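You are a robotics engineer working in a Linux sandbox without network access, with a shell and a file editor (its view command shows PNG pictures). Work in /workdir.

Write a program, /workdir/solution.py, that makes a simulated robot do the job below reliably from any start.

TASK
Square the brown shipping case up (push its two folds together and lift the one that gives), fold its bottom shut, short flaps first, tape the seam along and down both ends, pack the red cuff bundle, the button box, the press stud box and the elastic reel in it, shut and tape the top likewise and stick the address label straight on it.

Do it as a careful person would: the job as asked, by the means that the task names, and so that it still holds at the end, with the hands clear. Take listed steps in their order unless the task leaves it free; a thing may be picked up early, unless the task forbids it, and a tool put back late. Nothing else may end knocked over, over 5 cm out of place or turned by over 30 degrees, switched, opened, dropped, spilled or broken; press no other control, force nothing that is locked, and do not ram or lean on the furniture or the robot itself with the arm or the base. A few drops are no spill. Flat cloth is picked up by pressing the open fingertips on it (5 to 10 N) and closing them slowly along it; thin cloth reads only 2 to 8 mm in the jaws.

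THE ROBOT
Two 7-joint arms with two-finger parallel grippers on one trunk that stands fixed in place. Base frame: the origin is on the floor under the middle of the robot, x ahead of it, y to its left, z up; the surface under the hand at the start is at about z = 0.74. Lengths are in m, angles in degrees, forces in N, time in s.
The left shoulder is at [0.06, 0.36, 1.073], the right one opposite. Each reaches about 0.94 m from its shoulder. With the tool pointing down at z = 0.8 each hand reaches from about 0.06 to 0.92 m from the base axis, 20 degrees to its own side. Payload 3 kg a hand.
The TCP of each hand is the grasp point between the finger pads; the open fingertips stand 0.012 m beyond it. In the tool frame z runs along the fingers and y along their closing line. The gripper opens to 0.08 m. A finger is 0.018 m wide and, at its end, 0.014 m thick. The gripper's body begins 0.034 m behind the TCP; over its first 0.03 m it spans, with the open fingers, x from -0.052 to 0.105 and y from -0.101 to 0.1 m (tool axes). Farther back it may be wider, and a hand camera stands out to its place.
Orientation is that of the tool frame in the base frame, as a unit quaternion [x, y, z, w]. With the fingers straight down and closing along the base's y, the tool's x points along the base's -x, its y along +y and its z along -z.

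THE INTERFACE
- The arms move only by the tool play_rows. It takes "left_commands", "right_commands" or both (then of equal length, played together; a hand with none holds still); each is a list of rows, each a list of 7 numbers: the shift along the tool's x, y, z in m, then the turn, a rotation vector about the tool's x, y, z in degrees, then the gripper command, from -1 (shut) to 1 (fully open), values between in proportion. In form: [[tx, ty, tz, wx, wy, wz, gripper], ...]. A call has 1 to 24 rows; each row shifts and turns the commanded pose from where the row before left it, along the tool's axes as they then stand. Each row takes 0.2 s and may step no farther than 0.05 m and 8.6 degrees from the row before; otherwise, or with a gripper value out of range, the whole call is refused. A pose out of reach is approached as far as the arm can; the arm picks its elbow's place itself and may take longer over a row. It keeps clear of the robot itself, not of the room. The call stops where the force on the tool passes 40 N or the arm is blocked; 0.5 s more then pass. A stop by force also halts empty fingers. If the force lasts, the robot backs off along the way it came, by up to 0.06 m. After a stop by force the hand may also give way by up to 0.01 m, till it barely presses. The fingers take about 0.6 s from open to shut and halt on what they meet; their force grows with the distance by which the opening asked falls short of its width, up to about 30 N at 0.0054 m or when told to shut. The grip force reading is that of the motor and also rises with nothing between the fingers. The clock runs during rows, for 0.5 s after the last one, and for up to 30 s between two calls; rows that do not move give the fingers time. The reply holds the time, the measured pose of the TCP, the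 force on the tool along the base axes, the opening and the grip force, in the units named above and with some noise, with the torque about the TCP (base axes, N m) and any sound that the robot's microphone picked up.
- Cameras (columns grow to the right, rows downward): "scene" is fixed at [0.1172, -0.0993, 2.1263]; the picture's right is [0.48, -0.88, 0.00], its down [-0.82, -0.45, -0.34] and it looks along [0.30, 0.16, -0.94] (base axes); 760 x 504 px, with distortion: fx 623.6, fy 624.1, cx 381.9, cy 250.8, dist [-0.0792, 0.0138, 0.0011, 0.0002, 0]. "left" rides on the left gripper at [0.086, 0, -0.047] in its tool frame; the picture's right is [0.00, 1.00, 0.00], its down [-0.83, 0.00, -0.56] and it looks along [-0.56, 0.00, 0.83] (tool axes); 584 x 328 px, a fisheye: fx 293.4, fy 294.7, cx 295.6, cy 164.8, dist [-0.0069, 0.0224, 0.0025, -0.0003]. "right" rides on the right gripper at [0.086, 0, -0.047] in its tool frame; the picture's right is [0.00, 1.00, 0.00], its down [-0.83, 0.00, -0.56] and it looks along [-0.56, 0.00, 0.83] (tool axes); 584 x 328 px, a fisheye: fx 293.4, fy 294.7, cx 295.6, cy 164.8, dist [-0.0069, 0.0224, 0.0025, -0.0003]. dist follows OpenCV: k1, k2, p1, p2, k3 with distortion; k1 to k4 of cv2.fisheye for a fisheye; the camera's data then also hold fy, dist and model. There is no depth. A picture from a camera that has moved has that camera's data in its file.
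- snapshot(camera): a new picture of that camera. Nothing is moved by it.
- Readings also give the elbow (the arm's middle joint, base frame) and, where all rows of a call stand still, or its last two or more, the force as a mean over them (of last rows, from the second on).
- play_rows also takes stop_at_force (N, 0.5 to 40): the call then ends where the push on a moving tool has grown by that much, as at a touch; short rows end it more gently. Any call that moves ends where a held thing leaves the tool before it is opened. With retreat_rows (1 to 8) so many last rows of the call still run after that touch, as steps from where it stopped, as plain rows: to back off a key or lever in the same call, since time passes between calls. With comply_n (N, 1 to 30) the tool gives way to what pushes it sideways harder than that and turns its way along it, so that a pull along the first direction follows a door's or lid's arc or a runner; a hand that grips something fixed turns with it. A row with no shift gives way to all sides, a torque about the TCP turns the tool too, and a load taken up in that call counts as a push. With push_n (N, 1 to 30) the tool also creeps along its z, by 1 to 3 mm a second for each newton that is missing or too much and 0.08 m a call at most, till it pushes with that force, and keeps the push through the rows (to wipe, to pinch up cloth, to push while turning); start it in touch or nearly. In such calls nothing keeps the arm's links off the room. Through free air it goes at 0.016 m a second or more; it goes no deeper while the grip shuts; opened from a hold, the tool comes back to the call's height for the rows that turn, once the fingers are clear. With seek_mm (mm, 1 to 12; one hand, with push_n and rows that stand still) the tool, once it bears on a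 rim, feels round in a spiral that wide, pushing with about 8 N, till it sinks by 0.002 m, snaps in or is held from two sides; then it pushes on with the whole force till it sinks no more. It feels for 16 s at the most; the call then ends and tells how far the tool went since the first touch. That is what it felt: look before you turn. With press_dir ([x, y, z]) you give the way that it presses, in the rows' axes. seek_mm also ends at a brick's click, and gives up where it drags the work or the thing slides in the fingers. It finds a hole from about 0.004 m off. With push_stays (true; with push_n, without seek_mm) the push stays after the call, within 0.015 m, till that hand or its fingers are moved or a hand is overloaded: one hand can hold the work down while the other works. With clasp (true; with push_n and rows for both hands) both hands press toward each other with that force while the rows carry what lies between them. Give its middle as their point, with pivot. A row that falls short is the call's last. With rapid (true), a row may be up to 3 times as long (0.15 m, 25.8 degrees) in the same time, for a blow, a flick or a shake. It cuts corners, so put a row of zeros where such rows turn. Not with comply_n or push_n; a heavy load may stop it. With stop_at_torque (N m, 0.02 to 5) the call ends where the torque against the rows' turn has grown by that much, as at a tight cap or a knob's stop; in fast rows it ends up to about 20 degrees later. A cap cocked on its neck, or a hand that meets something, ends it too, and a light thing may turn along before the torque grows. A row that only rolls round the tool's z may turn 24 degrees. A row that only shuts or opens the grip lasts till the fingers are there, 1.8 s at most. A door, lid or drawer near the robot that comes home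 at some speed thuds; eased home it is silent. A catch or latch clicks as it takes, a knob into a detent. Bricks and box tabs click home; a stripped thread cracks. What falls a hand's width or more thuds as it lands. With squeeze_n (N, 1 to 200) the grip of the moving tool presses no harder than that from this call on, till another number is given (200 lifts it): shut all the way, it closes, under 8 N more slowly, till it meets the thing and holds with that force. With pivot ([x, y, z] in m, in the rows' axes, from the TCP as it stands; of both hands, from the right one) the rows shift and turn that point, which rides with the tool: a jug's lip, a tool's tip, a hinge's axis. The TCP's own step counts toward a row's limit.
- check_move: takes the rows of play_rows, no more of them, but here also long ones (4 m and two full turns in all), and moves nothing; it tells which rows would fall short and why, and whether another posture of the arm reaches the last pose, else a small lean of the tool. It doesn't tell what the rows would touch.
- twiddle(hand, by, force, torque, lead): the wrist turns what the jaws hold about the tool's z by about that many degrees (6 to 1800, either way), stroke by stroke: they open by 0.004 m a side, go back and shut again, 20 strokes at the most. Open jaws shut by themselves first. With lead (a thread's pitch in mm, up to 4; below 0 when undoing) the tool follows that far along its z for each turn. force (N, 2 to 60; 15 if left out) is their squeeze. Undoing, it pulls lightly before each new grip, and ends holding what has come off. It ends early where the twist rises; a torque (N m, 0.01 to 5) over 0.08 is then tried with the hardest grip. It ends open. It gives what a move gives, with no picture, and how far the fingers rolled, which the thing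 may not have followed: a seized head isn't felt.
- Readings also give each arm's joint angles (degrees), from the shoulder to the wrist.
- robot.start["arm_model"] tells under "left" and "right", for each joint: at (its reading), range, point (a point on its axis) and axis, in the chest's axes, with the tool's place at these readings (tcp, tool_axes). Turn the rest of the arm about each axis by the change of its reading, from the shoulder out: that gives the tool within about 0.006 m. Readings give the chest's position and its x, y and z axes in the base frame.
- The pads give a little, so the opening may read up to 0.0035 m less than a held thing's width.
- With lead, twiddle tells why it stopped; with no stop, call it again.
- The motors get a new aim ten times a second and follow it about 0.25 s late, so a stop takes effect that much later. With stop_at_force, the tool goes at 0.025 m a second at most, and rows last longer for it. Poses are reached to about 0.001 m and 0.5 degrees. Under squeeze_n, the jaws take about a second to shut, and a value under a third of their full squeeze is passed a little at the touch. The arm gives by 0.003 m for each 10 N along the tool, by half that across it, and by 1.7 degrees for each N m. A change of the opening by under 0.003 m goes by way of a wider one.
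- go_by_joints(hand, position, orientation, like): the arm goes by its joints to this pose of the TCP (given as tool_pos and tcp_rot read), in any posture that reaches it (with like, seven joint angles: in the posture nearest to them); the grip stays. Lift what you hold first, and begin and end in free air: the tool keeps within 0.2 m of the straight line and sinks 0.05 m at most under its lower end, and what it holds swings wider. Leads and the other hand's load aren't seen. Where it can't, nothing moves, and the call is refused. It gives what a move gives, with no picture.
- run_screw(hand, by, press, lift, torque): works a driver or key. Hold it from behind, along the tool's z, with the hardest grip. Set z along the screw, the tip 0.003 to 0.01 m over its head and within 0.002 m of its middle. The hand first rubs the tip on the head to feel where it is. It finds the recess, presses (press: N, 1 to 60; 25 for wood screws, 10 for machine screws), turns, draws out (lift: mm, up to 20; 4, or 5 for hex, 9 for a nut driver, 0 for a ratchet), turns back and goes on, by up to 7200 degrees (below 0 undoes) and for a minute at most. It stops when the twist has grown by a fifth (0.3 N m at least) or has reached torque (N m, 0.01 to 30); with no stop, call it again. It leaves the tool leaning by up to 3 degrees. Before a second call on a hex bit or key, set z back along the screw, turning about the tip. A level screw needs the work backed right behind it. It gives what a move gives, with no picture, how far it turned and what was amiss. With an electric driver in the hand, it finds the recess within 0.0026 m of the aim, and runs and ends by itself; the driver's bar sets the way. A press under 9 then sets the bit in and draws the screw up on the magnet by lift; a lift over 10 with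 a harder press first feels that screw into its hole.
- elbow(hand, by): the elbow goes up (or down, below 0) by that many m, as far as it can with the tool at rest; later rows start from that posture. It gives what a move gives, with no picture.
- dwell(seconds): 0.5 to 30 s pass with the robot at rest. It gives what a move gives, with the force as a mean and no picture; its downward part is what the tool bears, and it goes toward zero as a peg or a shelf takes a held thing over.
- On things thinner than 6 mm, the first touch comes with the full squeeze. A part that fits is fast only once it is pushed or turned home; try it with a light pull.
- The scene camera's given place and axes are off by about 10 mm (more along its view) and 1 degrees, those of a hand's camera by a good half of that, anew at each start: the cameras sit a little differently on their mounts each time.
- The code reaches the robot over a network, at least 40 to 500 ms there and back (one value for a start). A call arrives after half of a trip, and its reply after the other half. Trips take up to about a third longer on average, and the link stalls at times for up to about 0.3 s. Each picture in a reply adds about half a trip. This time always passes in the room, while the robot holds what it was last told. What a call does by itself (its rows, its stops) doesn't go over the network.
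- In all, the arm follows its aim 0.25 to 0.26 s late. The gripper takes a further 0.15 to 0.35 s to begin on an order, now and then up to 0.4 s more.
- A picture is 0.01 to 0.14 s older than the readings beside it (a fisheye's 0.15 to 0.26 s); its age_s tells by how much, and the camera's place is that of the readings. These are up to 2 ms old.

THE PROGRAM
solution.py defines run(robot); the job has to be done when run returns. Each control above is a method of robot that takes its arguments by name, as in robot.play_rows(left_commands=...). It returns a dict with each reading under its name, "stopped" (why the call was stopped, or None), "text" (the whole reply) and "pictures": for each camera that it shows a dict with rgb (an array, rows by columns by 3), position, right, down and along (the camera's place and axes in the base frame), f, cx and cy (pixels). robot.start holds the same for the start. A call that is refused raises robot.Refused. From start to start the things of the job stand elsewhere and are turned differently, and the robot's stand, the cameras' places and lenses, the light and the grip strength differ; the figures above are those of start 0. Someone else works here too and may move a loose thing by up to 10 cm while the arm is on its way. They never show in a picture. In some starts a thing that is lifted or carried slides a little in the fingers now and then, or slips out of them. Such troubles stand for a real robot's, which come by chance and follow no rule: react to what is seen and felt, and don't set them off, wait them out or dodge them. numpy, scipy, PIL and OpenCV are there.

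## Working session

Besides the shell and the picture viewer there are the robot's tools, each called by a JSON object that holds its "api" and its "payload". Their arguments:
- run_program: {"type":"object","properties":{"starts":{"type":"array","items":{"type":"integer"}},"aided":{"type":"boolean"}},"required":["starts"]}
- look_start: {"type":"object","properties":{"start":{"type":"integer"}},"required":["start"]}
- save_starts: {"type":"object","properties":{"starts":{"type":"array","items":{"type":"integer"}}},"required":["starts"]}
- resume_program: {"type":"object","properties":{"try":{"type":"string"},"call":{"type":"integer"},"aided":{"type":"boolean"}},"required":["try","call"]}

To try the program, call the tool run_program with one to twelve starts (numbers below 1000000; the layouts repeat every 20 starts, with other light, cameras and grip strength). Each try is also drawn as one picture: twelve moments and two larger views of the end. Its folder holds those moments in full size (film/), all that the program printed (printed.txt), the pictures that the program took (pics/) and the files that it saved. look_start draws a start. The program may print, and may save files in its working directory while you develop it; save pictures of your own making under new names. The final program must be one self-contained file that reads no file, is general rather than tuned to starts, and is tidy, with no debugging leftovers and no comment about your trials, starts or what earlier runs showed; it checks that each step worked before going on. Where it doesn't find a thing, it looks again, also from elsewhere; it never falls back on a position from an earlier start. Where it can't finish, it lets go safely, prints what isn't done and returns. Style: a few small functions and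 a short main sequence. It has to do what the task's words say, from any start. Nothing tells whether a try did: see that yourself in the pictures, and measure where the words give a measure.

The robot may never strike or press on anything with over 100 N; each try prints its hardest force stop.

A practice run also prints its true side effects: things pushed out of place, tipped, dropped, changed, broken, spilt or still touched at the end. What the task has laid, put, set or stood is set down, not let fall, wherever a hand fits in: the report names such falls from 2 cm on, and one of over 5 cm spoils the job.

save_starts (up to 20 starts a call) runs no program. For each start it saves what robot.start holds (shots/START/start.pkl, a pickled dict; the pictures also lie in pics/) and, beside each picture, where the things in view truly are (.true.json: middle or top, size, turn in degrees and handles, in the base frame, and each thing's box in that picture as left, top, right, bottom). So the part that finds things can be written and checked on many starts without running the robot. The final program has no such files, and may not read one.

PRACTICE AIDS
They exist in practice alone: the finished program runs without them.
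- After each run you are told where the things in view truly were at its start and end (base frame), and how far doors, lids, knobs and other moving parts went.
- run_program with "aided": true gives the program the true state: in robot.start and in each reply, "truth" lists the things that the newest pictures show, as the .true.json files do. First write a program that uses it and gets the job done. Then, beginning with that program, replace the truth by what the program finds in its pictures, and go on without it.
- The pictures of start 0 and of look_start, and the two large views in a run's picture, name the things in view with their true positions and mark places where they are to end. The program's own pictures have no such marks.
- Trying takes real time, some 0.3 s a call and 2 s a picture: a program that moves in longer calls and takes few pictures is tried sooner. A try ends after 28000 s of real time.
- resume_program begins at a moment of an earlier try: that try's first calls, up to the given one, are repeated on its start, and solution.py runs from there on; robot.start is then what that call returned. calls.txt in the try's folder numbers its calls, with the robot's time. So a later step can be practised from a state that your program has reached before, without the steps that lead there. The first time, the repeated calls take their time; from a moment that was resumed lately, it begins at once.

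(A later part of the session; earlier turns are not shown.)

```bash
cd /workdir && cat src/c_arms.py src/d_ways.py
```

```text
# ---------------------------------------------------------------- the arms

SHOULDER = {'left': vec(.06, .36, 1.073), 'right': vec(.06, -.36, 1.073)}
LIMITS = np.radians([[-164, 164], [-99, 99], [-164, 164], [6, 174], [-164, 164], [-33, 179], [-209, 119]])
UPPER, FORE = vec(.0825, 0, .316), vec(-.0825, 0, .384)
HIGH = TABLE + .37


def leaning(lean):
    """Fingers down and closing along y, the camera toward +x, the wrist leaning that way."""
    return turn(Y, lean) @ turn(X, 180)


def postures(hand, T):
    """All joint postures that give a pose, sampled over the last joint."""
    def about(axis, q):
        return Rotation.from_euler(axis, q[:, None])
    sign, q7 = (1 if hand == 'right' else -1), np.linspace(*LIMITS[6], 90)
    link = Rotation.from_matrix(T[:3, :3]) * about('z', -sign * q7)
    wrist = T[:3, 3] + link.apply(vec(.088, 0, -.207)) - SHOULDER[hand]
    bend = ((wrist ** 2).sum(1) - UPPER @ UPPER - FORE @ FORE) / (2 * np.linalg.norm(UPPER) * np.linalg.norm(FORE))
    q4 = np.arccos(np.clip(bend, -1, 1)) + np.arctan2(.0825, .316) + np.arctan2(.0825, .384)
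    m, k = -about('y', -q4).apply(UPPER) - FORE, link.inv().apply(-wrist)
    side, found = m[:, 0] ** 2 - k[:, 1] ** 2, []
    for x in (np.sqrt(abs(side)), -np.sqrt(abs(side))):
        q6 = (np.arctan2(x, m[:, 2]) - np.arctan2(k[:, 0], k[:, 2]) + 1.8) % (2 * np.pi) - 1.8
        q5 = (np.arctan2(m[:, 1], m[:, 0]) - np.arctan2(k[:, 1], x) + np.pi) % (2 * np.pi) - np.pi
        M = (link * (about('y', q4) * about('z', q5) * about('y', q6)).inv()).as_matrix()
        f = np.where(M[:, 0, 2] < 0, -1, 1)
        q1, q3 = np.arctan2(f * M[:, 1, 2], f * M[:, 0, 2]), np.arctan2(f * M[:, 2, 1], -f * M[:, 2, 0])
        q2 = f * np.arccos(np.clip(M[:, 2, 2], -1, 1))
        found.append(np.c_[sign * q1, q2, sign * q3, q4, sign * q5, q6, q7][(side > 0) & (abs(bend) < 1)])
    return np.vstack(found)


def ease(hand, way):
    """How far (degrees) the arm can stay from its joint limits along a way, and the posture to begin it in."""
    way = way[:1] + [T for a, b in zip(way, way[1:]) for T in blend(a, b, count(a, b, .06, 15))]
    value, later, reached = None, None, True
    for T in way[::-1]:
        Q = postures(hand, T)
        if not len(Q):
            reached = False
            continue
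        awkward = 7 * abs(np.sin(Q[:, 1]) * np.sin(Q[:, 2])) + abs(Q[:, 2]) + .5 * abs(Q[:, 0])
        worth = np.minimum(np.degrees(np.minimum(Q - LIMITS[:, 0], LIMITS[:, 1] - Q).min(1)), 30) - awkward
        if later is not None:
            jump = abs(Q[:, None] - later[None])[..., [1, 3, 4, 5, 6]].max(2)
            worth = np.minimum(worth, np.where(jump < .6, value - .2 * jump, -99).max(1)) - .01 * awkward
        value, later = worth, Q
    if later is None:
        return -99, None
    return value.max() if reached else -99, np.degrees(later[value.argmax()])


class Arms:
    """Moves the hands through poses in the base frame, and keeps what they feel and hear."""

    def __init__(self, robot):
        self.robot, self.now, self.heard = robot, robot.start, []
        self.aim = {hand: self.pose(hand) for hand in HANDS}
        self.grip = {hand: 1. for hand in HANDS}
        self.mounts = self.tables = None

    def pose(self, hand):
        T = shift(self.now[hand + '_tool_pos'])
        T[:3, :3] = Rotation.from_quat(self.now[hand + '_tcp_rot']).as_matrix()
        return T

    def force(self, hand):
        return np.array(self.now[hand + '_force'])

    def gap(self, hand):
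        return self.now[hand + '_finger_gap']

    def note(self, reply):
        self.now = reply
        self.heard += [word for line in reply['text'].split('\n') if line.startswith('heard:') for word in line[7:].split(', ')]
        return reply['stopped']

    def trust(self, *hands):
        """Counts further moves from where the hands truly are."""
        for hand in hands:
            self.aim[hand] = shift(self.pose(hand)[:3, 3] - self.aim[hand][:3, 3]) @ self.aim[hand]

    def move(self, ways, step=.045, swivel=8, still=0, **options):
        """Plays one list of poses for each hand; true if it ended early at the touch asked for."""
        rows = {hand: [] for hand in ways}
        for poses in zip(*ways.values()):
            n = max(count(self.aim[hand], T, step, swivel) for hand, T in zip(ways, poses))
            for hand, T in zip(ways, poses):
                for after in blend(self.aim[hand], T, n):
                    change = inv(self.aim[hand]) @ after
                    twist = Rotation.from_matrix(change[:3, :3]).as_rotvec(degrees=True)
                    rows[hand].append([*change[:3, 3].tolist(), *twist.tolist(), self.grip[hand]])
                    self.aim[hand] = after
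        rows = {hand + '_commands': r + [[0.] * 6 + [self.grip[hand]]] * still for hand, r in rows.items()}
        for first in range(0, max(map(len, rows.values())), 24):
            stopped = self.note(self.robot.play_rows(**{key: r[first:first + 24] for key, r in rows.items()}, **options))
            if stopped and 'stop_at_force' in options and 'now the measured' not in stopped:
                self.trust(*ways)
                return True
            if stopped or 'reach' in self.now['text']:
                self.aim = {hand: self.pose(hand) for hand in HANDS}
                raise Trouble(stopped or 'a pose was out of reach')
        return False

    def go(self, hand, *poses, **options):
        return self.move({hand: poses}, **options)

    def open(self, hand, width):
        self.grip[hand] = float(np.clip(width / .04 - 1, -1, 1))

    def jaws(self, hand, width, **options):
        self.open(hand, width)
        self.go(hand, self.aim[hand], still=6, **options)
        return self.gap(hand)

    def wait(self, seconds):
        self.note(self.robot.dwell(seconds=seconds))

    def by(self, hand, change, **options):
        return self.go(hand, shift(change) @ self.aim[hand], **options)

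    def press(self, hand, pose, direction, force, most):
        """Goes from free air to the pose and feels its way on till it presses with the force; gives how far and how hard."""
        self.wait(.6)
        free, went = self.force(hand), 0
        self.go(hand, pose, step=.006, still=3)
        while True:
            felt = (free - self.force(hand)) @ direction
            if felt > .85 * force or went >= most:
                return went, felt
            step = np.clip((force - felt) * .0004, .001, .003)
            self.by(hand, direction * step, still=3)
            went += step

    def rise(self, *hands):
        low = [hand for hand in hands if self.aim[hand][2, 3] < HIGH - .01]
        if low:
            self.move({hand: [raised(hand, self.aim[hand])] for hand in low})

    def by_joints(self, hand, way):
        """Goes to the start of a way in the posture that suits all of it; false if the robot finds no path."""
        like = ease(hand, way)[1]
        check(like is not None, 'a pose is out of reach')
        try:
            stopped = self.note(self.robot.go_by_joints(
                hand=hand, position=way[0][:3, 3].tolist(), like=like.tolist(),
                orientation=Rotation.from_matrix(way[0][:3, :3]).as_quat().tolist()))
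        except self.robot.Refused:
            return False
        self.aim[hand] = self.pose(hand) if stopped else way[0]
        check(not stopped, stopped)
        return True

    def swing(self, ways):
        """Brings each hand high over the start of its way, in the posture that suits the whole way."""
        self.rise(*ways)
        ways = {hand: [raised(hand, way[0]), *way] for hand, way in ways.items()}
        order = sorted(ways, key=lambda hand: -elbow_room({h: [ways[h][0] if h == hand else self.aim[h]] for h in HANDS}))
        stuck = [hand for hand in order if not self.by_joints(hand, ways[hand])]
        stuck = [hand for hand in stuck if len(stuck) == len(ways) or not self.by_joints(hand, ways[hand])]
        for hand in stuck:
            self.by_joints(hand, [parked(hand)])
        for hand in stuck:
            if not self.by_joints(hand, ways[hand]):
                self.go(hand, ways[hand][0])

    def park(self, *hands):
        self.swing({hand: [parked(hand)] for hand in hands})

    def look(self, *hands):
        self.move({hand: [self.aim[hand]] for hand in hands}, still=1)
        views = [View(self.robot.snapshot(camera=hand)['pictures'][hand], hand, self.gap(hand)) for hand in hands]
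        return [v.correct(self.mounts[v.hand], self.tables[v.hand]) for v in views] if self.mounts else views


def raised(hand, T):
    """A pose high over T, drawn toward the shoulder where the arm would be too short."""
    T = lifted(T, max(0, HIGH - T[2, 3]))
    arm = (put(T, (0, 0, -.207)) - SHOULDER[hand]) * (1, 1, 0)
    return shift(arm * min(0, .68 / np.linalg.norm(arm) - 1)) @ T


def overview(hand, number):
    """One of six poses from which the hand's camera sees much of the table."""
    x, y, azimuth, tilt = ((.38, .22, 180, 20), (.55, .4, 90, 25), (.74, .22, 10, 15),
                           (.62, .3, 45, 5), (.48, .5, 120, 10), (.46, .2, 165, 30))[number]
    side = 1 if hand == 'left' else -1
    return spot(x, y * side, azimuth * side) @ shift(0, 0, .52) @ leaning(tilt - 34) @ shift(-.086, 0, .047)


def parked(hand):
    return spot(.5, .42 if hand == 'left' else -.42, 180) @ shift(0, 0, .4) @ leaning(0)


# ---------------------------------------------------------------- the case, and the hands' ways round it
# The case's frame lies on the table under its middle, with x along the seam. A side's frame is turned so
# that x points out of that wall. A flap's angle is 0 when it stands up and 90 when it is shut.

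SHORT, LONG = 0, 90
HALF = {SHORT: .1135, LONG: .0785}
FLAP, SKIN = .0755, .00175
INVERTED, UPRIGHT = .1783, .1046
OVERBENT = 136


def flap(top, pair, angle):
    return shift(HALF[pair] - SKIN, 0, top - SKIN * (1 if pair == LONG else 3)) @ turn(Y, -angle)


def case_solids(frame, top, skew, short, long):
    """The walls and the four upper flaps; a pair of flaps has one angle or two."""
    slanted = frame @ vec([1, cosd(skew), 0, 0], [0, sind(skew), 0, 0], [0, 0, 1, 0], [0, 0, 0, 1])
    walls = brick((-HALF[SHORT], HALF[SHORT]), (-HALF[LONG], HALF[LONG]), (0, top - .003))
    flaps = [put(turn(UP, pair + side) @ flap(top, pair, angle), brick((-SKIN, SKIN), (-width, width), (0, FLAP)))
             for pair, angles, width in ((SHORT, short, .072), (LONG, long, .109))
             for side, angle in zip((0, 180), np.broadcast_to(angles, 2))]
    return [put(slanted, solid) for solid in [walls, *flaps]]


def sides(frame, pair):
    """The two opposite sides, by the hand that takes each."""
    one, other = frame @ turn(UP, pair), frame @ turn(UP, pair + 180)
    return dict(zip(HANDS, (one, other) if one[:3, 0] @ vec(-.13, 1, 0) > 0 else (other, one)))


def paired(frame, pair, poses):
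    return {hand: [side @ T for T in poses] for hand, side in sides(frame, pair).items()}


def touching(face, lean):
    """The hand whose fingertips rest on the origin of a face with the normal x."""
    T, normal = leaning(lean), face[:3, 0]
    return shift(face[:3, 3] - .012 * T[:3, 2] + .009 * abs(normal @ T[:3, 0]) * normal) @ T


def on_top(x, height, lean):
    return touching(shift(x, 0, height) @ turn(Y, -90), lean)


def spreading(top, pair, angle, off=0):
    face = flap(top, pair, angle) @ shift(-SKIN - off, 0, .058) @ turn(UP, 180)
    return touching(face, np.interp(angle, [-140, -90], [25, 18]))


def folding(top, pair, angle):
    """Upright fingers bring a flap up by its edge, then lean and press it down nearer to its crease."""
    if angle <= 0:
        edge = put(flap(top, pair, angle), (SKIN, 0, FLAP))
        return shift(edge) @ leaning(np.interp(angle, [-80, -35], [22, 0])) @ shift(.009, 0, np.interp(angle, [-80, 0], [0, .004]))
    last, radius, lean = (140, .032, 25) if pair == SHORT else (90, .043, 33)
    face = flap(top, pair, angle) @ shift(SKIN, 0, np.interp(angle, [0, last], [.0595, radius]))
    return touching(face, np.interp(angle, [0, 60], [0, lean]))


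def viewing(frame, pair, top):
    over = shift(.135, 0, top + .215) @ leaning(10)
    return {hand: [raised(hand, side @ over)] for hand, side in sides(frame, pair).items()}


def spread_way(top, pair, first, last):
    """One hand's way in four parts: in behind the flap, down onto it, bending it out, and back."""
    inside = spreading(top, pair, first, .016)
    return ([lifted(inside, .045)], [inside], [spreading(top, pair, a) for a in np.linspace(first, last, 9)],
            [*[spreading(top, pair, a) for a in np.linspace(last, -42, 4)], lifted(spreading(top, pair, -42), .04)])


def fold_way(top, pair, first, last, rest):
    """One hand's way in five parts: down outside the flap, bringing it up, tipping it in, folding it, and back."""
    outside = shift(.012, 0, 0) @ folding(top, pair, first)
    return ([lifted(outside, .06), outside], [folding(top, pair, a) for a in [*np.linspace(first, 0, 6), 8, 16]],
            [folding(top, pair, a) for a in (26, 37)], [folding(top, pair, a) for a in np.linspace(46, last, 7)],
            [*[folding(top, pair, a) for a in np.linspace(last, rest - 15, 5)], shift(.02, 0, .05) @ folding(top, pair, rest - 15)])


def sparse(parts):
    return [part[k] for part in parts for k in sorted({0, len(part) - 1})]


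def at_folds(flat, angle, squeeze, up=0, slack=0):
    """The hands at the two folds of the flat case, the right one raised so that the walls open by the angle."""
    right = shift(.1215 + .15 * cosd(angle) - squeeze + slack, 0, .0118 + .15 * sind(angle) + up)
    return {'left': [flat @ shift(squeeze - .1215, 0, .0145 + up) @ turn(UP, 180) @ leaning(0)], 'right': [flat @ right @ leaning(0)]}


def lying(flat, skew):
    """The frame of the partly opened case while it lies on its wall."""
    return flat @ shift(.075 * cosd(skew), .126, .0035 + .075 * sind(skew)) @ turn(X, 90)


def pinching(top, skew, along, bend=0):
    """The hand that holds the standing long flap on the case's +y side."""
    crease = shift(.075 * cosd(skew) + along, .075 * sind(skew) + SKIN, top - SKIN)
    return crease @ turn(X, -bend) @ shift(0, 0, .055) @ leaning(0)


def entering(flat, skew):
    """The right hand's way in to the upper bottom flap of the lying case; its lower finger goes under the edge."""
    case = lying(flat, skew)
    grip = case @ pinching(INVERTED, skew, -.04, 45)
    edge = put(case, (.075 * cosd(skew) - .04, .075 * sind(skew) + SKIN, INVERTED - SKIN + FLAP))
    entry = shift(edge - grip[:3, 3]) @ grip @ shift(0, -.02, .012)
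    return [lifted(entry @ shift(0, 0, -.05), .08), entry @ shift(0, 0, -.05), entry, grip]


def rolling(flat, skew, goal):
    """The pinching hand's way while the lying case is stood on end, bottom up, at the goal."""
    start, way = lying(flat, skew), []
    for share, frame in zip(np.linspace(0, 1, 10), [start, *blend(start, goal, 9)]):
        lowest = np.vstack(case_solids(frame, INVERTED, skew, 0, 0))[:, 2].min()
        way.append(lifted(frame, (share > 0) * (TABLE + .016 - lowest)) @ pinching(INVERTED, skew, -.04, 45 - 45 * share))
    return way


def sheared(square, skew):
    """The case's frame while it is being squared: its back wall slides along so that the whole stays centred."""
    return square @ shift(0, .075 - .075 * sind(skew), 0)


def squaring(square, skew, off=0):
    """The left fingertip on the end wall."""
    corner = square @ shift(.075 * cosd(skew) - .11, .075, .16)
    tip = put(corner @ turn(UP, skew), (-np.interp(skew, [20, 60], [.137, .125]), .0215 + off, 0))
    return shift(tip - square[:3, 3]) @ square @ turn(UP, 185 + .8 * max(0, skew - 90)) @ leaning(60)


def squaring_way(square, skew):
    """The left hand comes down beside the case's fold, goes in behind the end wall and swings it round."""
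    start = squaring(square, skew, .02)
    outside = shift(-.055 * square[:3, 0]) @ start
    return [lifted(outside, .12), outside, start, *[squaring(square, a) for a in np.linspace(skew, OVERBENT, 14)]]


def clasping(height, off, lean=20):
    return touching(shift(HALF[LONG] + off, 0, height), lean)


def flipping(frame, angles, height, off):
    """Both hands on the long walls while the case rolls end over end between them."""
    return {hand: [side @ shift(0, 0, height) @ turn(X, angle * sign) @ clasping(0, off, 60 + 55 * angle / 180) for angle in angles]
            for (hand, side), sign in zip(sides(frame, LONG).items(), (1, -1))}


def joined(*ways):
    return {hand: [T for part in ways for T in part[hand]] for hand in ways[0]}


# Each item's width and height, and its place in the case along and across the seam.
ITEMS = {CUFFS: (.05, .036, .062, .012), BUTTONS: (.048, .036, -.062, .018), STUDS: (.044, .04, 0, .036), REEL: (.053, .044, 0, -.036)}


def picking(item):
    return shift(0, 0, ITEMS[item][1] + .001) @ leaning(-25)


def stowing(item):
    """The hand's body fits into the case only in its middle, so it leans to reach the ends."""
    width, height, along, across = ITEMS[item]
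    roll = 25 * np.sign(along)
    z = .0073 + (height - .003) * cosd(roll) + width / 2 * abs(sind(roll))
    return shift(along, across, z) @ turn(Y, -roll) @ turn(UP, 90 * np.sign(across)) @ leaning(-25)


# The gun's frame lies in its roller; the tape runs along the case's +x.
ROLLER, TAIL = .012, .05
GUN_ROLLER = shift(.1445, -.0505, .029)
FIRST_LEAN, TOP_LEAN, LAST_LEAN, CUT_LEAN = 6, 7, 78, 42


def gun_grip(twist=0):
    return shift(-.193, .0327, -.0137) @ turn(UP, 180 - twist) @ leaning(7)


def gun_on(top, slope, lean, along=0, off=0):
    """The roller on the case's face of that slope (0: first end, 90: top, 180: last end), or round an edge."""
    edge = shift(HALF[SHORT] * np.sign(slope - 90), 0, top) @ turn(Y, slope)
    return shift(put(edge, (-ROLLER - off, 0, along))) @ turn(Y, lean + 90) @ turn(X, -90)


def taping(top):
    """The outline of the gun's way: in from above, up one end, along the seam, down the other end and out."""
    return [gun_on(top, 0, FIRST_LEAN, .1, .03), gun_on(top, 0, FIRST_LEAN, -TAIL, .02), gun_on(top, 90, TOP_LEAN, -.11),
            gun_on(top, 90, TOP_LEAN, .11), gun_on(top, 180, LAST_LEAN), gun_on(top, 180, LAST_LEAN, TAIL),
            gun_on(top, 180, CUT_LEAN, TAIL, .02), gun_on(top, 180, 25, -.1, .02)]


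def holding(top):
    """The left hand's two holds for taping: across the seam ahead of the gun, then on the rim beside it."""
    return on_top(.065, top, 25), turn(UP, -90) @ on_top(.06, top, 40)


# The label's frame has x along it, away from the end that is held.
def nipping(x, z, pitch):
    return shift(x, 0, z) @ turn(UP, 180) @ leaning(90 - pitch) @ turn(UP, -90)


def laying():
    """The label's far end touches first; at last only the third of it that is held still slopes."""
    return [nipping(.057 - .114 * cosd(46), .114 * sind(46) + up, 35) for up in (.08, .005)] + [
        nipping(-.019 - .038 * cosd(48), .038 * sind(48), 48)]
```

```bash
cd /workdir && cat src/e_plan.py src/f_bench.py src/z_dev.py
```

```text
# ---------------------------------------------------------------- choosing where to work

HAND_BALLS = vec([0, -.04, 0, .016], [0, .04, 0, .016], [-.035, 0, -.06, .024], [0, 0, -.13, .05], [0, 0, -.21, .075],
                 *[[0, y, -.062, .031] for y in (-.072, -.036, 0, .036, .072)],
                 *[[*corner, .008] for corner in brick((.082, .105), (-.011, .011), (-.075, -.052))])
BULK = [(TRAY, brick((-.1, .1), (-.135, .135), (-.1, .018))),
        (LABEL, brick((-.057, .087), (-.06, .06), (-.1, .077))),
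        (GUN, brick((-.153, 0), (-.03, -.005), (-.1, .047))),
        (GUN, np.vstack([drum(.036, .0095, .056, (-.1, .054)), drum(.1415, -.0505, .014, (-.1, .054))])),
        (LEAFLET, np.vstack([brick((0, .25), (-.21, .21), (0,)), brick((.15, .16), (-.21, .21), (.265,))])),
        (REEL, drum(0, 0, .0265, (0, .048))), *[(item, item.solids[0]) for item in (CUFFS, BUTTONS, STUDS)]]
BODY = [brick((-.2, .14), (-.3, .3), (0, 1.3)), *[brick((0, .23), (.25 * side, .47 * side), (.85, 1.25)) for side in (1, -1)]]
NOTHING = vec([0, 0, 9])


def balls(ways):
    poses = np.array([T for way in ways.values() for T in way])
    centres = np.einsum('nij,kj->nki', poses[:, :3, :3], HAND_BALLS[:, :3]) + poses[:, None, :3, 3]
    return centres.reshape(-1, 3), np.tile(HAND_BALLS[:, 3], len(poses))


def arm_line(hand, way):
    """Points along each pose's arm from the wrist back to the elbow, with the elbow up."""
    poses, shoulder = np.array(way), SHOULDER[hand]
    flange, top = (poses[:, :3, 3] - back * poses[:, :3, 2] for back in (.15, .22))
    ahead = (top - shoulder) * (1, 1, 0)
    wrist = top - .088 * ahead / np.linalg.norm(ahead, axis=1)[:, None]
    reach = np.linalg.norm(wrist - shoulder, axis=1)[:, None]
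    along = (reach ** 2 - .047) / (2 * reach)
    elbow = shoulder + (wrist - shoulder) * along / reach + UP * np.sqrt(np.maximum(.107 - along ** 2, 0))
    return np.stack([flange, top, *[wrist + share * (elbow - wrist) for share in (0, .15, .3, .45, .6, .8)]], 1)


def elbow_room(ways):
    if len(ways) < 2:
        return 1
    left, right = (arm_line(hand, ways[hand]) for hand in HANDS)
    radii = vec(.055, .06, .07, .095, .095, .095, .09, .08)
    return (np.linalg.norm(left[:, :, None] - right[:, None], axis=3) - radii - radii[:, None]).min()


def room(obstacles, centres, radii=0):
    return min((((centres @ planes[:, :3].T + planes[:, 3]).max(1) - radii).min() for planes in obstacles), default=1)


def skeleton(solids):
    """Points at the corners and along the edges of some bricks."""
    return np.vstack([*solids, edge_points(solids)[0][:, 3:-1:3].reshape(-1, 3)])


def merit(margin):
    """A margin (degrees, or 600 for each metre) is worth having up to a point, and a slim one counts heavily."""
    return min(margin, 16) - 3 * max(0, 6 - margin)


def best(options, obstacles):
    """Of options (choice, cost, list of ways, points of the load), the one that leaves the arms most freedom."""
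    bounds = []
    for _, cost, moves, load in options:
        free = min(room(obstacles, load), *[min(room(obstacles, *balls(ways)), elbow_room(ways)) for ways in moves])
        bounds.append(merit(600 * free) - cost)
    winner, score = None, -99
    for k in np.argsort(bounds)[::-1][:250]:
        choice, cost, moves, _ = options[k]
        worth = bounds[k]
        for hand, way in [pair for ways in moves for pair in ways.items()]:
            if worth > score:
                worth = min(worth, merit(ease(hand, [raised(hand, way[0]), *way])[0]) - cost)
        if worth > score:
            winner, score = choice, worth
    return winner, score


def best_spot(frames, option, steps, obstacles):
    """The frame with the best option(frame); where room is short, it is then sought by half and quarter steps."""
    frame, score = best([o for o in map(option, frames) if o], obstacles)
    for share in (.5, .25, .25):
        if frame is not None and score < 6:
            nudges = {tuple(share * np.multiply(steps, signs)) for signs in itertools.product((-1, 0, 1), repeat=3)}
            frame, score = best([o for o in (option(spot(*planar(frame) + nudge)) for nudge in nudges) if o], obstacles)
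    check(score > -40, 'there is no room for the case')
    return frame


# ---------------------------------------------------------------- knowing where things are, and moving the case

class Bench:
    """What is known of the things on the table."""

    def __init__(self, arms):
        self.arms, self.place, self.edge, self.gun_home = arms, {}, None, None
        self.sought = [FLAT, GUN, LABEL, TRAY, LEAFLET, *ITEMS]
        self.case, self.top, self.skew, self.flaps = None, INVERTED, 0, {SHORT: 0, LONG: 0}

    def obstacles(self):
        solids = [put(self.place[thing], solid) for thing, solid in BULK if thing in self.place]
        return [ConvexHull(solid).equations for solid in BODY + solids]

    def missing(self):
        return [thing for thing in self.sought if thing not in self.place]

    def forget(self, *things):
        self.place = {thing: frame for thing, frame in self.place.items() if thing not in things}

    def done_with(self, thing):
        self.forget(thing)
        self.sought.remove(thing)

    def survey(self):
        """Finds all whose place is not known; looks again from other places for what is missed."""
        arms, views = self.arms, []
        for numbers in ((0, 1, 2), (3, 4, 5)):
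            if not self.missing():
                return
            arms.swing({hand: [overview(hand, k) for k in numbers] for hand in HANDS})
            for k in numbers:
                arms.move({hand: [overview(hand, k)] for hand in HANDS})
                views += arms.look(*HANDS)
            if not arms.mounts:
                arms.tables = {hand: table_colour([v for v in views if v.hand == hand]) for hand in HANDS}
                arms.mounts = calibrate(views, arms.tables)
                views = [v.correct(arms.mounts[v.hand], arms.tables[v.hand]) for v in views]
                self.edge = front_edge(views)
            for thing in self.missing():
                self.find(views, thing)
        check(not self.missing(), 'I cannot find the ' + ', '.join(thing.name for thing in self.missing()))

    def find(self, views, thing):
        """Items are sought in the tray and on the way from there to the case, away from what looks alike."""
        def allowed(grid):
            if thing not in ITEMS:
                return grid[..., 0] > self.edge
            middles = [self.place[TRAY]] + [self.case] * (self.top == UPRIGHT)
            others = {GUN: .17, LABEL: .1, **{item: .04 for item in ITEMS if thing is REEL}}
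            return (np.any([near(middle, .26)(grid) for middle in middles], 0)
                    & ~np.any([near(self.place[other], others[other])(grid) for other in others if other in self.place], 0))
        hands = ['right'] if thing in (GUN, LABEL) else HANDS if thing in (FLAT, LEAFLET) else ['left']
        if thing not in ITEMS or TRAY in self.place:
            frame = locate([v for v in views if v.hand in hands], thing, allowed)
            if frame is not None:
                self.place[thing] = frame

    def confirm(self, thing, *hands):
        """Looks again from close by, since things get moved."""
        frame, tint = refit(self.arms.look(*hands), thing, self.place[thing])
        if tint < thing.least or apart(frame, self.place[thing])[0] > .015:
            self.forget(thing, *[TRAY, *ITEMS] * (thing in ITEMS))
            raise Trouble(f'the {thing.name} is not where I saw it')
        self.place[thing] = frame
        return frame

    def outline(self, frame=np.eye(4), skew=None):
        return case_solids(frame, self.top, skew or self.skew, self.flaps[SHORT], self.flaps[LONG])

    def find_case(self, pair=None, ways=None):
        """Brings the hands over two opposite sides of the standing case, ready for ways(frame), and measures it."""
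        for higher in (0, .05, 0, .1, 0):
            before, height = self.case, self.top + higher
            over = viewing(shift(before[:3, 3]), LONG, height) if pair is None else viewing(before, pair, height)
            self.arms.swing(joined(over, ways(before)) if ways else over)
            if self.measure(self.arms.look(*HANDS)) and apart(before, self.case)[0] < .03:
                return
        raise Trouble('I cannot make out the case')

    def measure(self, views):
        """The case's place, roughly by its colour, then finely by its edges, with its skew and its flaps' angles."""
        x, tint = fit(views, card, lambda x: self.outline(spot(*x[:3]), x[3]), vec(*planar(self.case), self.skew),
                      (.01, .01, 4, 12 * (abs(self.skew - 90) > 15)), .08)
        taped = self.flaps[LONG] == 90
        x, sharp = fit_edges(views, lambda x: case_solids(spot(*x[:3]), self.top, x[3], x[4:6], x[6:]),
                             vec(*x, *np.repeat([self.flaps[SHORT], self.flaps[LONG]], 2)), (.004, .004, 2, 3, *[.1 if taped else 6] * 4))
        self.case, good = spot(*x[:3]), tint > .3 and sharp > .33
        if good:
            self.skew = x[3]
        if good and not taped:
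            self.flaps = {SHORT: x[4:6].mean(), LONG: x[6:].mean()}
        return good

    def spot_for(self, moves, yaws, load):
        """The best spot for the case for moves(frame), if need be where it is now."""
        def option(frame):
            distance, angle = apart(frame, self.case)
            angle = min(angle, 180 - angle)
            if put(frame, brick((-.11, .11), (-.075, .075), (0,)))[:, 0].min() > self.edge + .005:
                return frame, 4 * (distance + angle > 1e-3) + 10 * distance + angle / 45, moves(frame), put(frame, load)
        middle = (self.place[TRAY][1, 3] + self.place[GUN][1, 3]) / 2
        frames = [spot(self.edge + x, middle + y, yaw) for x in np.arange(.1, .35, .04) for y in np.arange(-.18, .19, .04) for yaw in yaws]
        return best_spot(frames + [self.case, self.case @ turn(UP, 180)], option, (.04, .04, 15), self.obstacles())

    def settle(self, moves, yaws, load):
        """Carries the case to a spot that suits moves(frame): by a flap if they stand, else between the hands."""
        def handling(frame):
            return joined(viewing(frame, LONG, self.top), paired(frame, LONG, [clasping(self.top - .027, .03)]))
        goal = self.spot_for(lambda frame: [*moves(frame), handling(frame)], yaws, skeleton(load))
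        if apart(goal, self.case)[0] + abs(sind(yaw_of(goal) - yaw_of(self.case))) > 1e-4:
            (self.carry_by_flap if abs(self.flaps[LONG]) < 12 and abs(self.flaps[SHORT]) < 30 else self.carry_by_walls)(goal)
        self.case = goal

    def carry_by_walls(self, goal):
        arms, height = self.arms, self.top - .027

        def ways(frame, off, up=0):
            return paired(frame, LONG, [clasping(height + up, off)])
        self.find_case(LONG, lambda frame: joined(ways(frame, 0), ways(goal, 0)))
        self.clasp(ways(self.case, .03, .09), ways(self.case, .018), ways(self.case, -.005))
        start, end = (sides(frame, LONG)['left'] for frame in (self.case, goal))
        frames = [start, *blend(start, end, count(start, end, .02, 5))]
        arms.move({hand: [lifted(f, .005) @ turn(UP, side) @ clasping(height, -.005) for f in frames]
                   for hand, side in zip(HANDS, (0, 180))}, step=.021, swivel=5.1)
        self.case = goal
        arms.move(joined(ways(goal, -.005, -.001), ways(goal, .02)), step=.005)
        arms.move(ways(goal, .04, .15))

    def clasp(self, above, beside, pressed):
        arms = self.arms
        arms.grip = dict.fromkeys(HANDS, 1.)
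        arms.move(above)
        arms.move(beside, step=.02, still=3)
        free = arms.force('left') - arms.force('right')
        arms.move(pressed, step=.005, still=3)
        squeeze = (arms.force('left') - arms.force('right') - free) @ sides(self.case, LONG)['left'][:3, 0] / 2
        check(squeeze > 4, 'the hands did not meet the case')

    def carry_by_flap(self, goal):
        def way(hand, side, camera, flip):
            grip = turn(UP, side) @ pinching(self.top, self.skew, 0) @ turn(UP, camera)
            start, end = self.case @ grip, goal @ turn(UP, flip) @ grip
            return {hand: [raised(hand, start), start, lifted(start, .008), lifted(end, .008), end]}
        choices = [(hand, *angles) for hand in HANDS for angles in itertools.product((0, 180), repeat=3)]
        turns = [apart(self.case, goal @ turn(UP, choice[3]))[1] for choice in choices]
        choice = best([(c, a / 30, [way(*c)], NOTHING) for c, a in zip(choices, turns)], self.obstacles())[0]
        check(choice, 'I cannot reach a flap')
        hand, (_, start, *rest) = choice[0], way(*choice)[choice[0]]
        self.arms.park(*[other for other in HANDS if other != hand])
        self.pinch(hand, start, rest)
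        hold = inv(start) @ self.case
        try:
            self.arms.go(hand, *rest, step=.015, swivel=4)
        finally:
            self.case = spot(*planar(self.arms.aim[hand] @ hold))
        self.unpinch(hand)

    def pinch(self, hand, pose, later):
        arms = self.arms
        arms.open(hand, .05)
        arms.swing({hand: [pose, *later]})
        arms.go(hand, lifted(pose, .06))
        arms.go(hand, pose, step=.012)
        check(.0015 < arms.jaws(hand, 0) < .008, 'the fingers missed the flap')

    def unpinch(self, hand):
        held = self.arms.gap(hand)
        self.arms.jaws(hand, .03)
        self.arms.by(hand, .08 * UP)
        check(held > .0015, 'the case slipped from the fingers')

    def let_go(self):
        """Sets down what a hand still holds, and draws both hands back and up."""
        arms = self.arms
        for hand in HANDS:
            if arms.grip[hand] == -1 and arms.gap(hand) > .0015:
                arms.by(hand, (TABLE + .015 - arms.aim[hand][2, 3]) * UP, step=.005, stop_at_force=4)
                arms.jaws(hand, arms.gap(hand) + .015)
        low = [hand for hand in HANDS if arms.aim[hand][2, 3] < TABLE + self.top + .1]
        if low:
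            arms.move({hand: [arms.aim[hand] @ shift(0, 0, -.05)] for hand in low}, step=.012)
        arms.rise(*HANDS)


# ---------------------------------------------------------------- development only
import builtins, pickle, sys, time, traceback, base64
np.set_printoptions(precision=4, suppress=True, linewidth=170)
TRUTH = {}
def log(*a):
    for name in ('log.txt', 'trace.txt'):
        with open(name, 'a') as f: builtins.print(*a, file=f)
class Spy:
    def __init__(s, robot, n=0):
        s.r, s.start, s.Refused, s.n = robot, robot.start, robot.Refused, n; s.keep(robot.start)
    def keep(s, rep):
        s.last = rep if 't' in rep else s.last
        for t in rep.get('truth') or []: TRUTH[t['name']] = t
        return rep
    def __getattr__(s, name):
        def call(**kw):
            s.n += 1
            try: rep = s.keep(getattr(s.r, name)(**kw))
            except s.Refused as e:
                log('  REFUSED', s.n, name, e, kw.get('hand'), np.round(kw.get('position', 0), 2), np.round(kw.get('like', 0)), s.last.get(kw.get('hand', 'left') + '_joint angles')); raise
            f = sys._getframe(1); where = []
            while f and f.f_code.co_name != 'run':
                if f.f_code.co_name not in ('move', 'go', 'by', 'look', '<listcomp>', '<dictcomp>', 'spy_find', 'spy_confirm', 'attempt', 'spy_attempt', 'spy_look', 'spy_roll'): where.append(f'{f.f_code.co_name}:{f.f_lineno}')
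                f = f.f_back
            if name != 'snapshot':
                with open('joints.pkl', 'ab') as o: pickle.dump((s.n, name, kw, {k: v for k, v in rep.items() if k not in ('pictures', 'truth')}), o)
            extra = [l[:150] for l in rep['text'].split('\n') if (':' not in l[:22] and 'allow a turn' not in l) or l.startswith('heard')]
            with open('trace.txt', 'a') as o:
                if name == 'snapshot':
                    builtins.print(s.n, 'snap', kw['camera'], where[:1], state(rep.get('truth')), file=o)
                else:
                    hs = [h for h in HANDS if h + '_commands' in kw or kw.get('hand') == h or name == 'dwell']
                    builtins.print(s.n, f"{rep['t']:.0f}s", '<'.join(where[:2]), *[f"{h[0]} {np.round(rep[h + '_tool_pos'], 3)} F{np.array(rep[h + '_force'])} T{np.linalg.norm(rep[h + '_ft_torque']):.2f} g{rep[h + '_finger_gap']} m{np.min([np.array(rep[h + '_joint angles']) - np.degrees(LIMITS[:, 0]), np.degrees(LIMITS[:, 1]) - rep[h + '_joint angles']]):.0f}" for h in hs], *extra, file=o)
            if PEEK and name != 'snapshot':
                T = {}
                for c in PEEK: s.n += 1; T.update({t['name']: t for t in s.r.snapshot(camera=c).get('truth') or []})
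                with open('trace.txt', 'a') as o: builtins.print('      peek', state(T.values()), [t['centre'] for n, t in T.items() if n.endswith('back wall')], file=o)
            return rep
        return call
def state(truth):
    s = ''
    for t in truth or []:
        n = t['name']
        if n == 'brown shipping case' or n == 'address label' and t['tilt'] + abs(t['centre'][2] - .815) > .002: s += f" {n[-5:]} {t['centre']} {t['yaw']} {t['tilt']};"
        elif 'now' in t and (abs(t['now']) > 1.5 and 'wall' not in n or 'wall' in n and 'w=' not in s): s += ' ' + ''.join(w[0] if w not in ('back', 'bottom') else w[:2] for w in n.split()[3:]) + f"={t['now']:g}"
    return s
SEEN = []
def spy_look(self, *hands, look=Arms.look):
    TRUTH.clear(); views = look(self, *hands); SEEN[:] = views; return views
Arms.look = spy_look
def true_case():
    W = {n.split()[3]: t for n, t in TRUTH.items() if n.endswith('wall')}; c = TRUTH.get('brown shipping case')
    if c: W['front'] = c
    for a, b in (('front', 'back'), ('left', 'right')):
        if a in W and b in W: return (np.array(W[a]['centre']) + W[b]['centre']) / 2, c['yaw'] if c else None
    return None, None
def spy_find(self, pair=None, ways=None, find=Bench.find_case):
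    before = (self.case, self.top, self.skew, dict(self.flaps))
    try: find(self, pair, ways)
    finally:
        P, yaw = true_case(); err = '' if P is None else f"err {put(inv(self.case), P)[:2] * -1000} " + ('' if yaw is None else f'{(yaw_of(self.case) - yaw + 90) % 180 - 90:.1f}')
        log('  case', planar(self.case), f'skew {self.skew:.0f} flaps {self.flaps[SHORT]:.0f} {self.flaps[LONG]:.0f} moved {apart(before[0], self.case)[0] * 1000:.0f}', err, '|', state(TRUTH.values()).split(';')[-1])
        with open('cases.pkl', 'ab') as f: pickle.dump((before, [(v.hand, v.gap, v.pose, cv2.imencode('.png', v.rgb)[1], v.focal, v.centre, v.lens) for v in SEEN], self.arms.tables, dict(TRUTH)), f)
Bench.find_case = spy_find
def spy_refit(views, thing, frame, refit=refit):
    new, tint = refit(views, thing, frame)
    if len(views) < 3: log(f'  refit {thing.name} tint {tint:.2f}', planar(inv(frame) @ new))
    return new, tint
refit = spy_refit
def spy_best(options, obstacles, best=best):
    t = time.process_time(); w, s = best(options, obstacles); log(f'  best of {len(options)}:', planar(w) if isinstance(w, np.ndarray) else w, f'{s:.0f} cpu {time.process_time() - t:.0f}'); return w, s
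best = spy_best
def dump(bench, k, n):
    a = bench.arms; S = dict(k=k, n=n, place={t.name: T for t, T in bench.place.items()}, sought=[t.name for t in bench.sought],
        bench={key: v for key, v in vars(bench).items() if key not in ('arms', 'place', 'sought')}, arms={key: v for key, v in vars(a).items() if key not in ('robot', 'now')})
    with open('states.pkl', 'ab') as f: pickle.dump(S, f)
def restore(bench, S):
    N = {t.name: t for t in bench.sought}; bench.place = {N[n]: T for n, T in S['place'].items()}; bench.sought = [N[n] for n in S['sought']]
    vars(bench).update(S['bench']); vars(bench.arms).update(S['arms'])
def inspect(bench):
    a = bench.arms; a.park('left')
    for side in (0, 180):
        T = bench.case @ turn(UP, side) @ shift(.135, 0, bench.top + .17) @ leaning(0)
        try: a.swing({'right': [T]}); a.go('right', T); log('  end view', a.robot.n + 2); a.look('right')
        except Trouble as e: log('  no end view', e)
    a.rise('right')
def spy_roll(self, *places, roll=Taping.roll, **kw):
    h = roll(self, *places, **kw); log('    roll', np.round(places[-1], 3), kw.get('twist', ''), h, 'call', self.arms.robot.n); return h
Taping.roll = spy_roll
def spy_fit(views, tint, solids, x, steps, slack=.03, f=fit):
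    x, t = f(views, tint, solids, x, steps, slack)
    if sys._getframe(1).f_code.co_name != 'refit': log('    fit', sys._getframe(1).f_code.co_name, np.round(x, 3), f'{t:.2f}')
    return x, t
fit = spy_fit
def print(*a):
    e = sys.exc_info()[1]
    log('TROUBLE' if e else 'SAID', *a, [f'{f.name}:{f.lineno}' for f in traceback.extract_tb(e.__traceback__)][1:] if e else '', 'call', ROBOT[0].n)
    builtins.print(*a)
ROBOT = []
def spy_edges(*a, f=fit_edges):
    x, w = f(*a); log('    edges', np.round(x[3:]), f'{w:.2f}'); return x, w
fit_edges = spy_edges
RESUME, LAST, PEEK, ENDS, ALL = None, 99, [], 1, STEPS
def spy_attempt(bench, name, *a, f=attempt):
    k, robot = [s[0] for s in ALL].index(name), ROBOT[0]
    if RESUME and name == STEPS[0][0]: restore(bench, pickle.loads(base64.b64decode(RESUME)))
    dump(bench, k, robot.n); log(f"#{k} {name} (call {robot.n}, t {robot.last['t']:.0f})")
    try:
        ok = f(bench, name, *a)
        if ok and a[0] is tape and ENDS: inspect(bench)
    except Exception: log(traceback.format_exc()); return False
    if ok and name == STEPS[-1][0]: dump(bench, k + 1, robot.n)
    return ok
attempt = spy_attempt
def run(robot, real=run):
    global STEPS
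    S = pickle.loads(base64.b64decode(RESUME)) if RESUME else dict(k=0, n=0)
    robot = Spy(robot, S['n']); ROBOT[:] = [robot]; STEPS = ALL[S['k']:LAST]
    real(robot)
    log('end', robot.n, robot.last['t'], 'grip', robot.last['left_grip_force'], robot.last['right_grip_force'])
    robot.snapshot(camera='scene')
```

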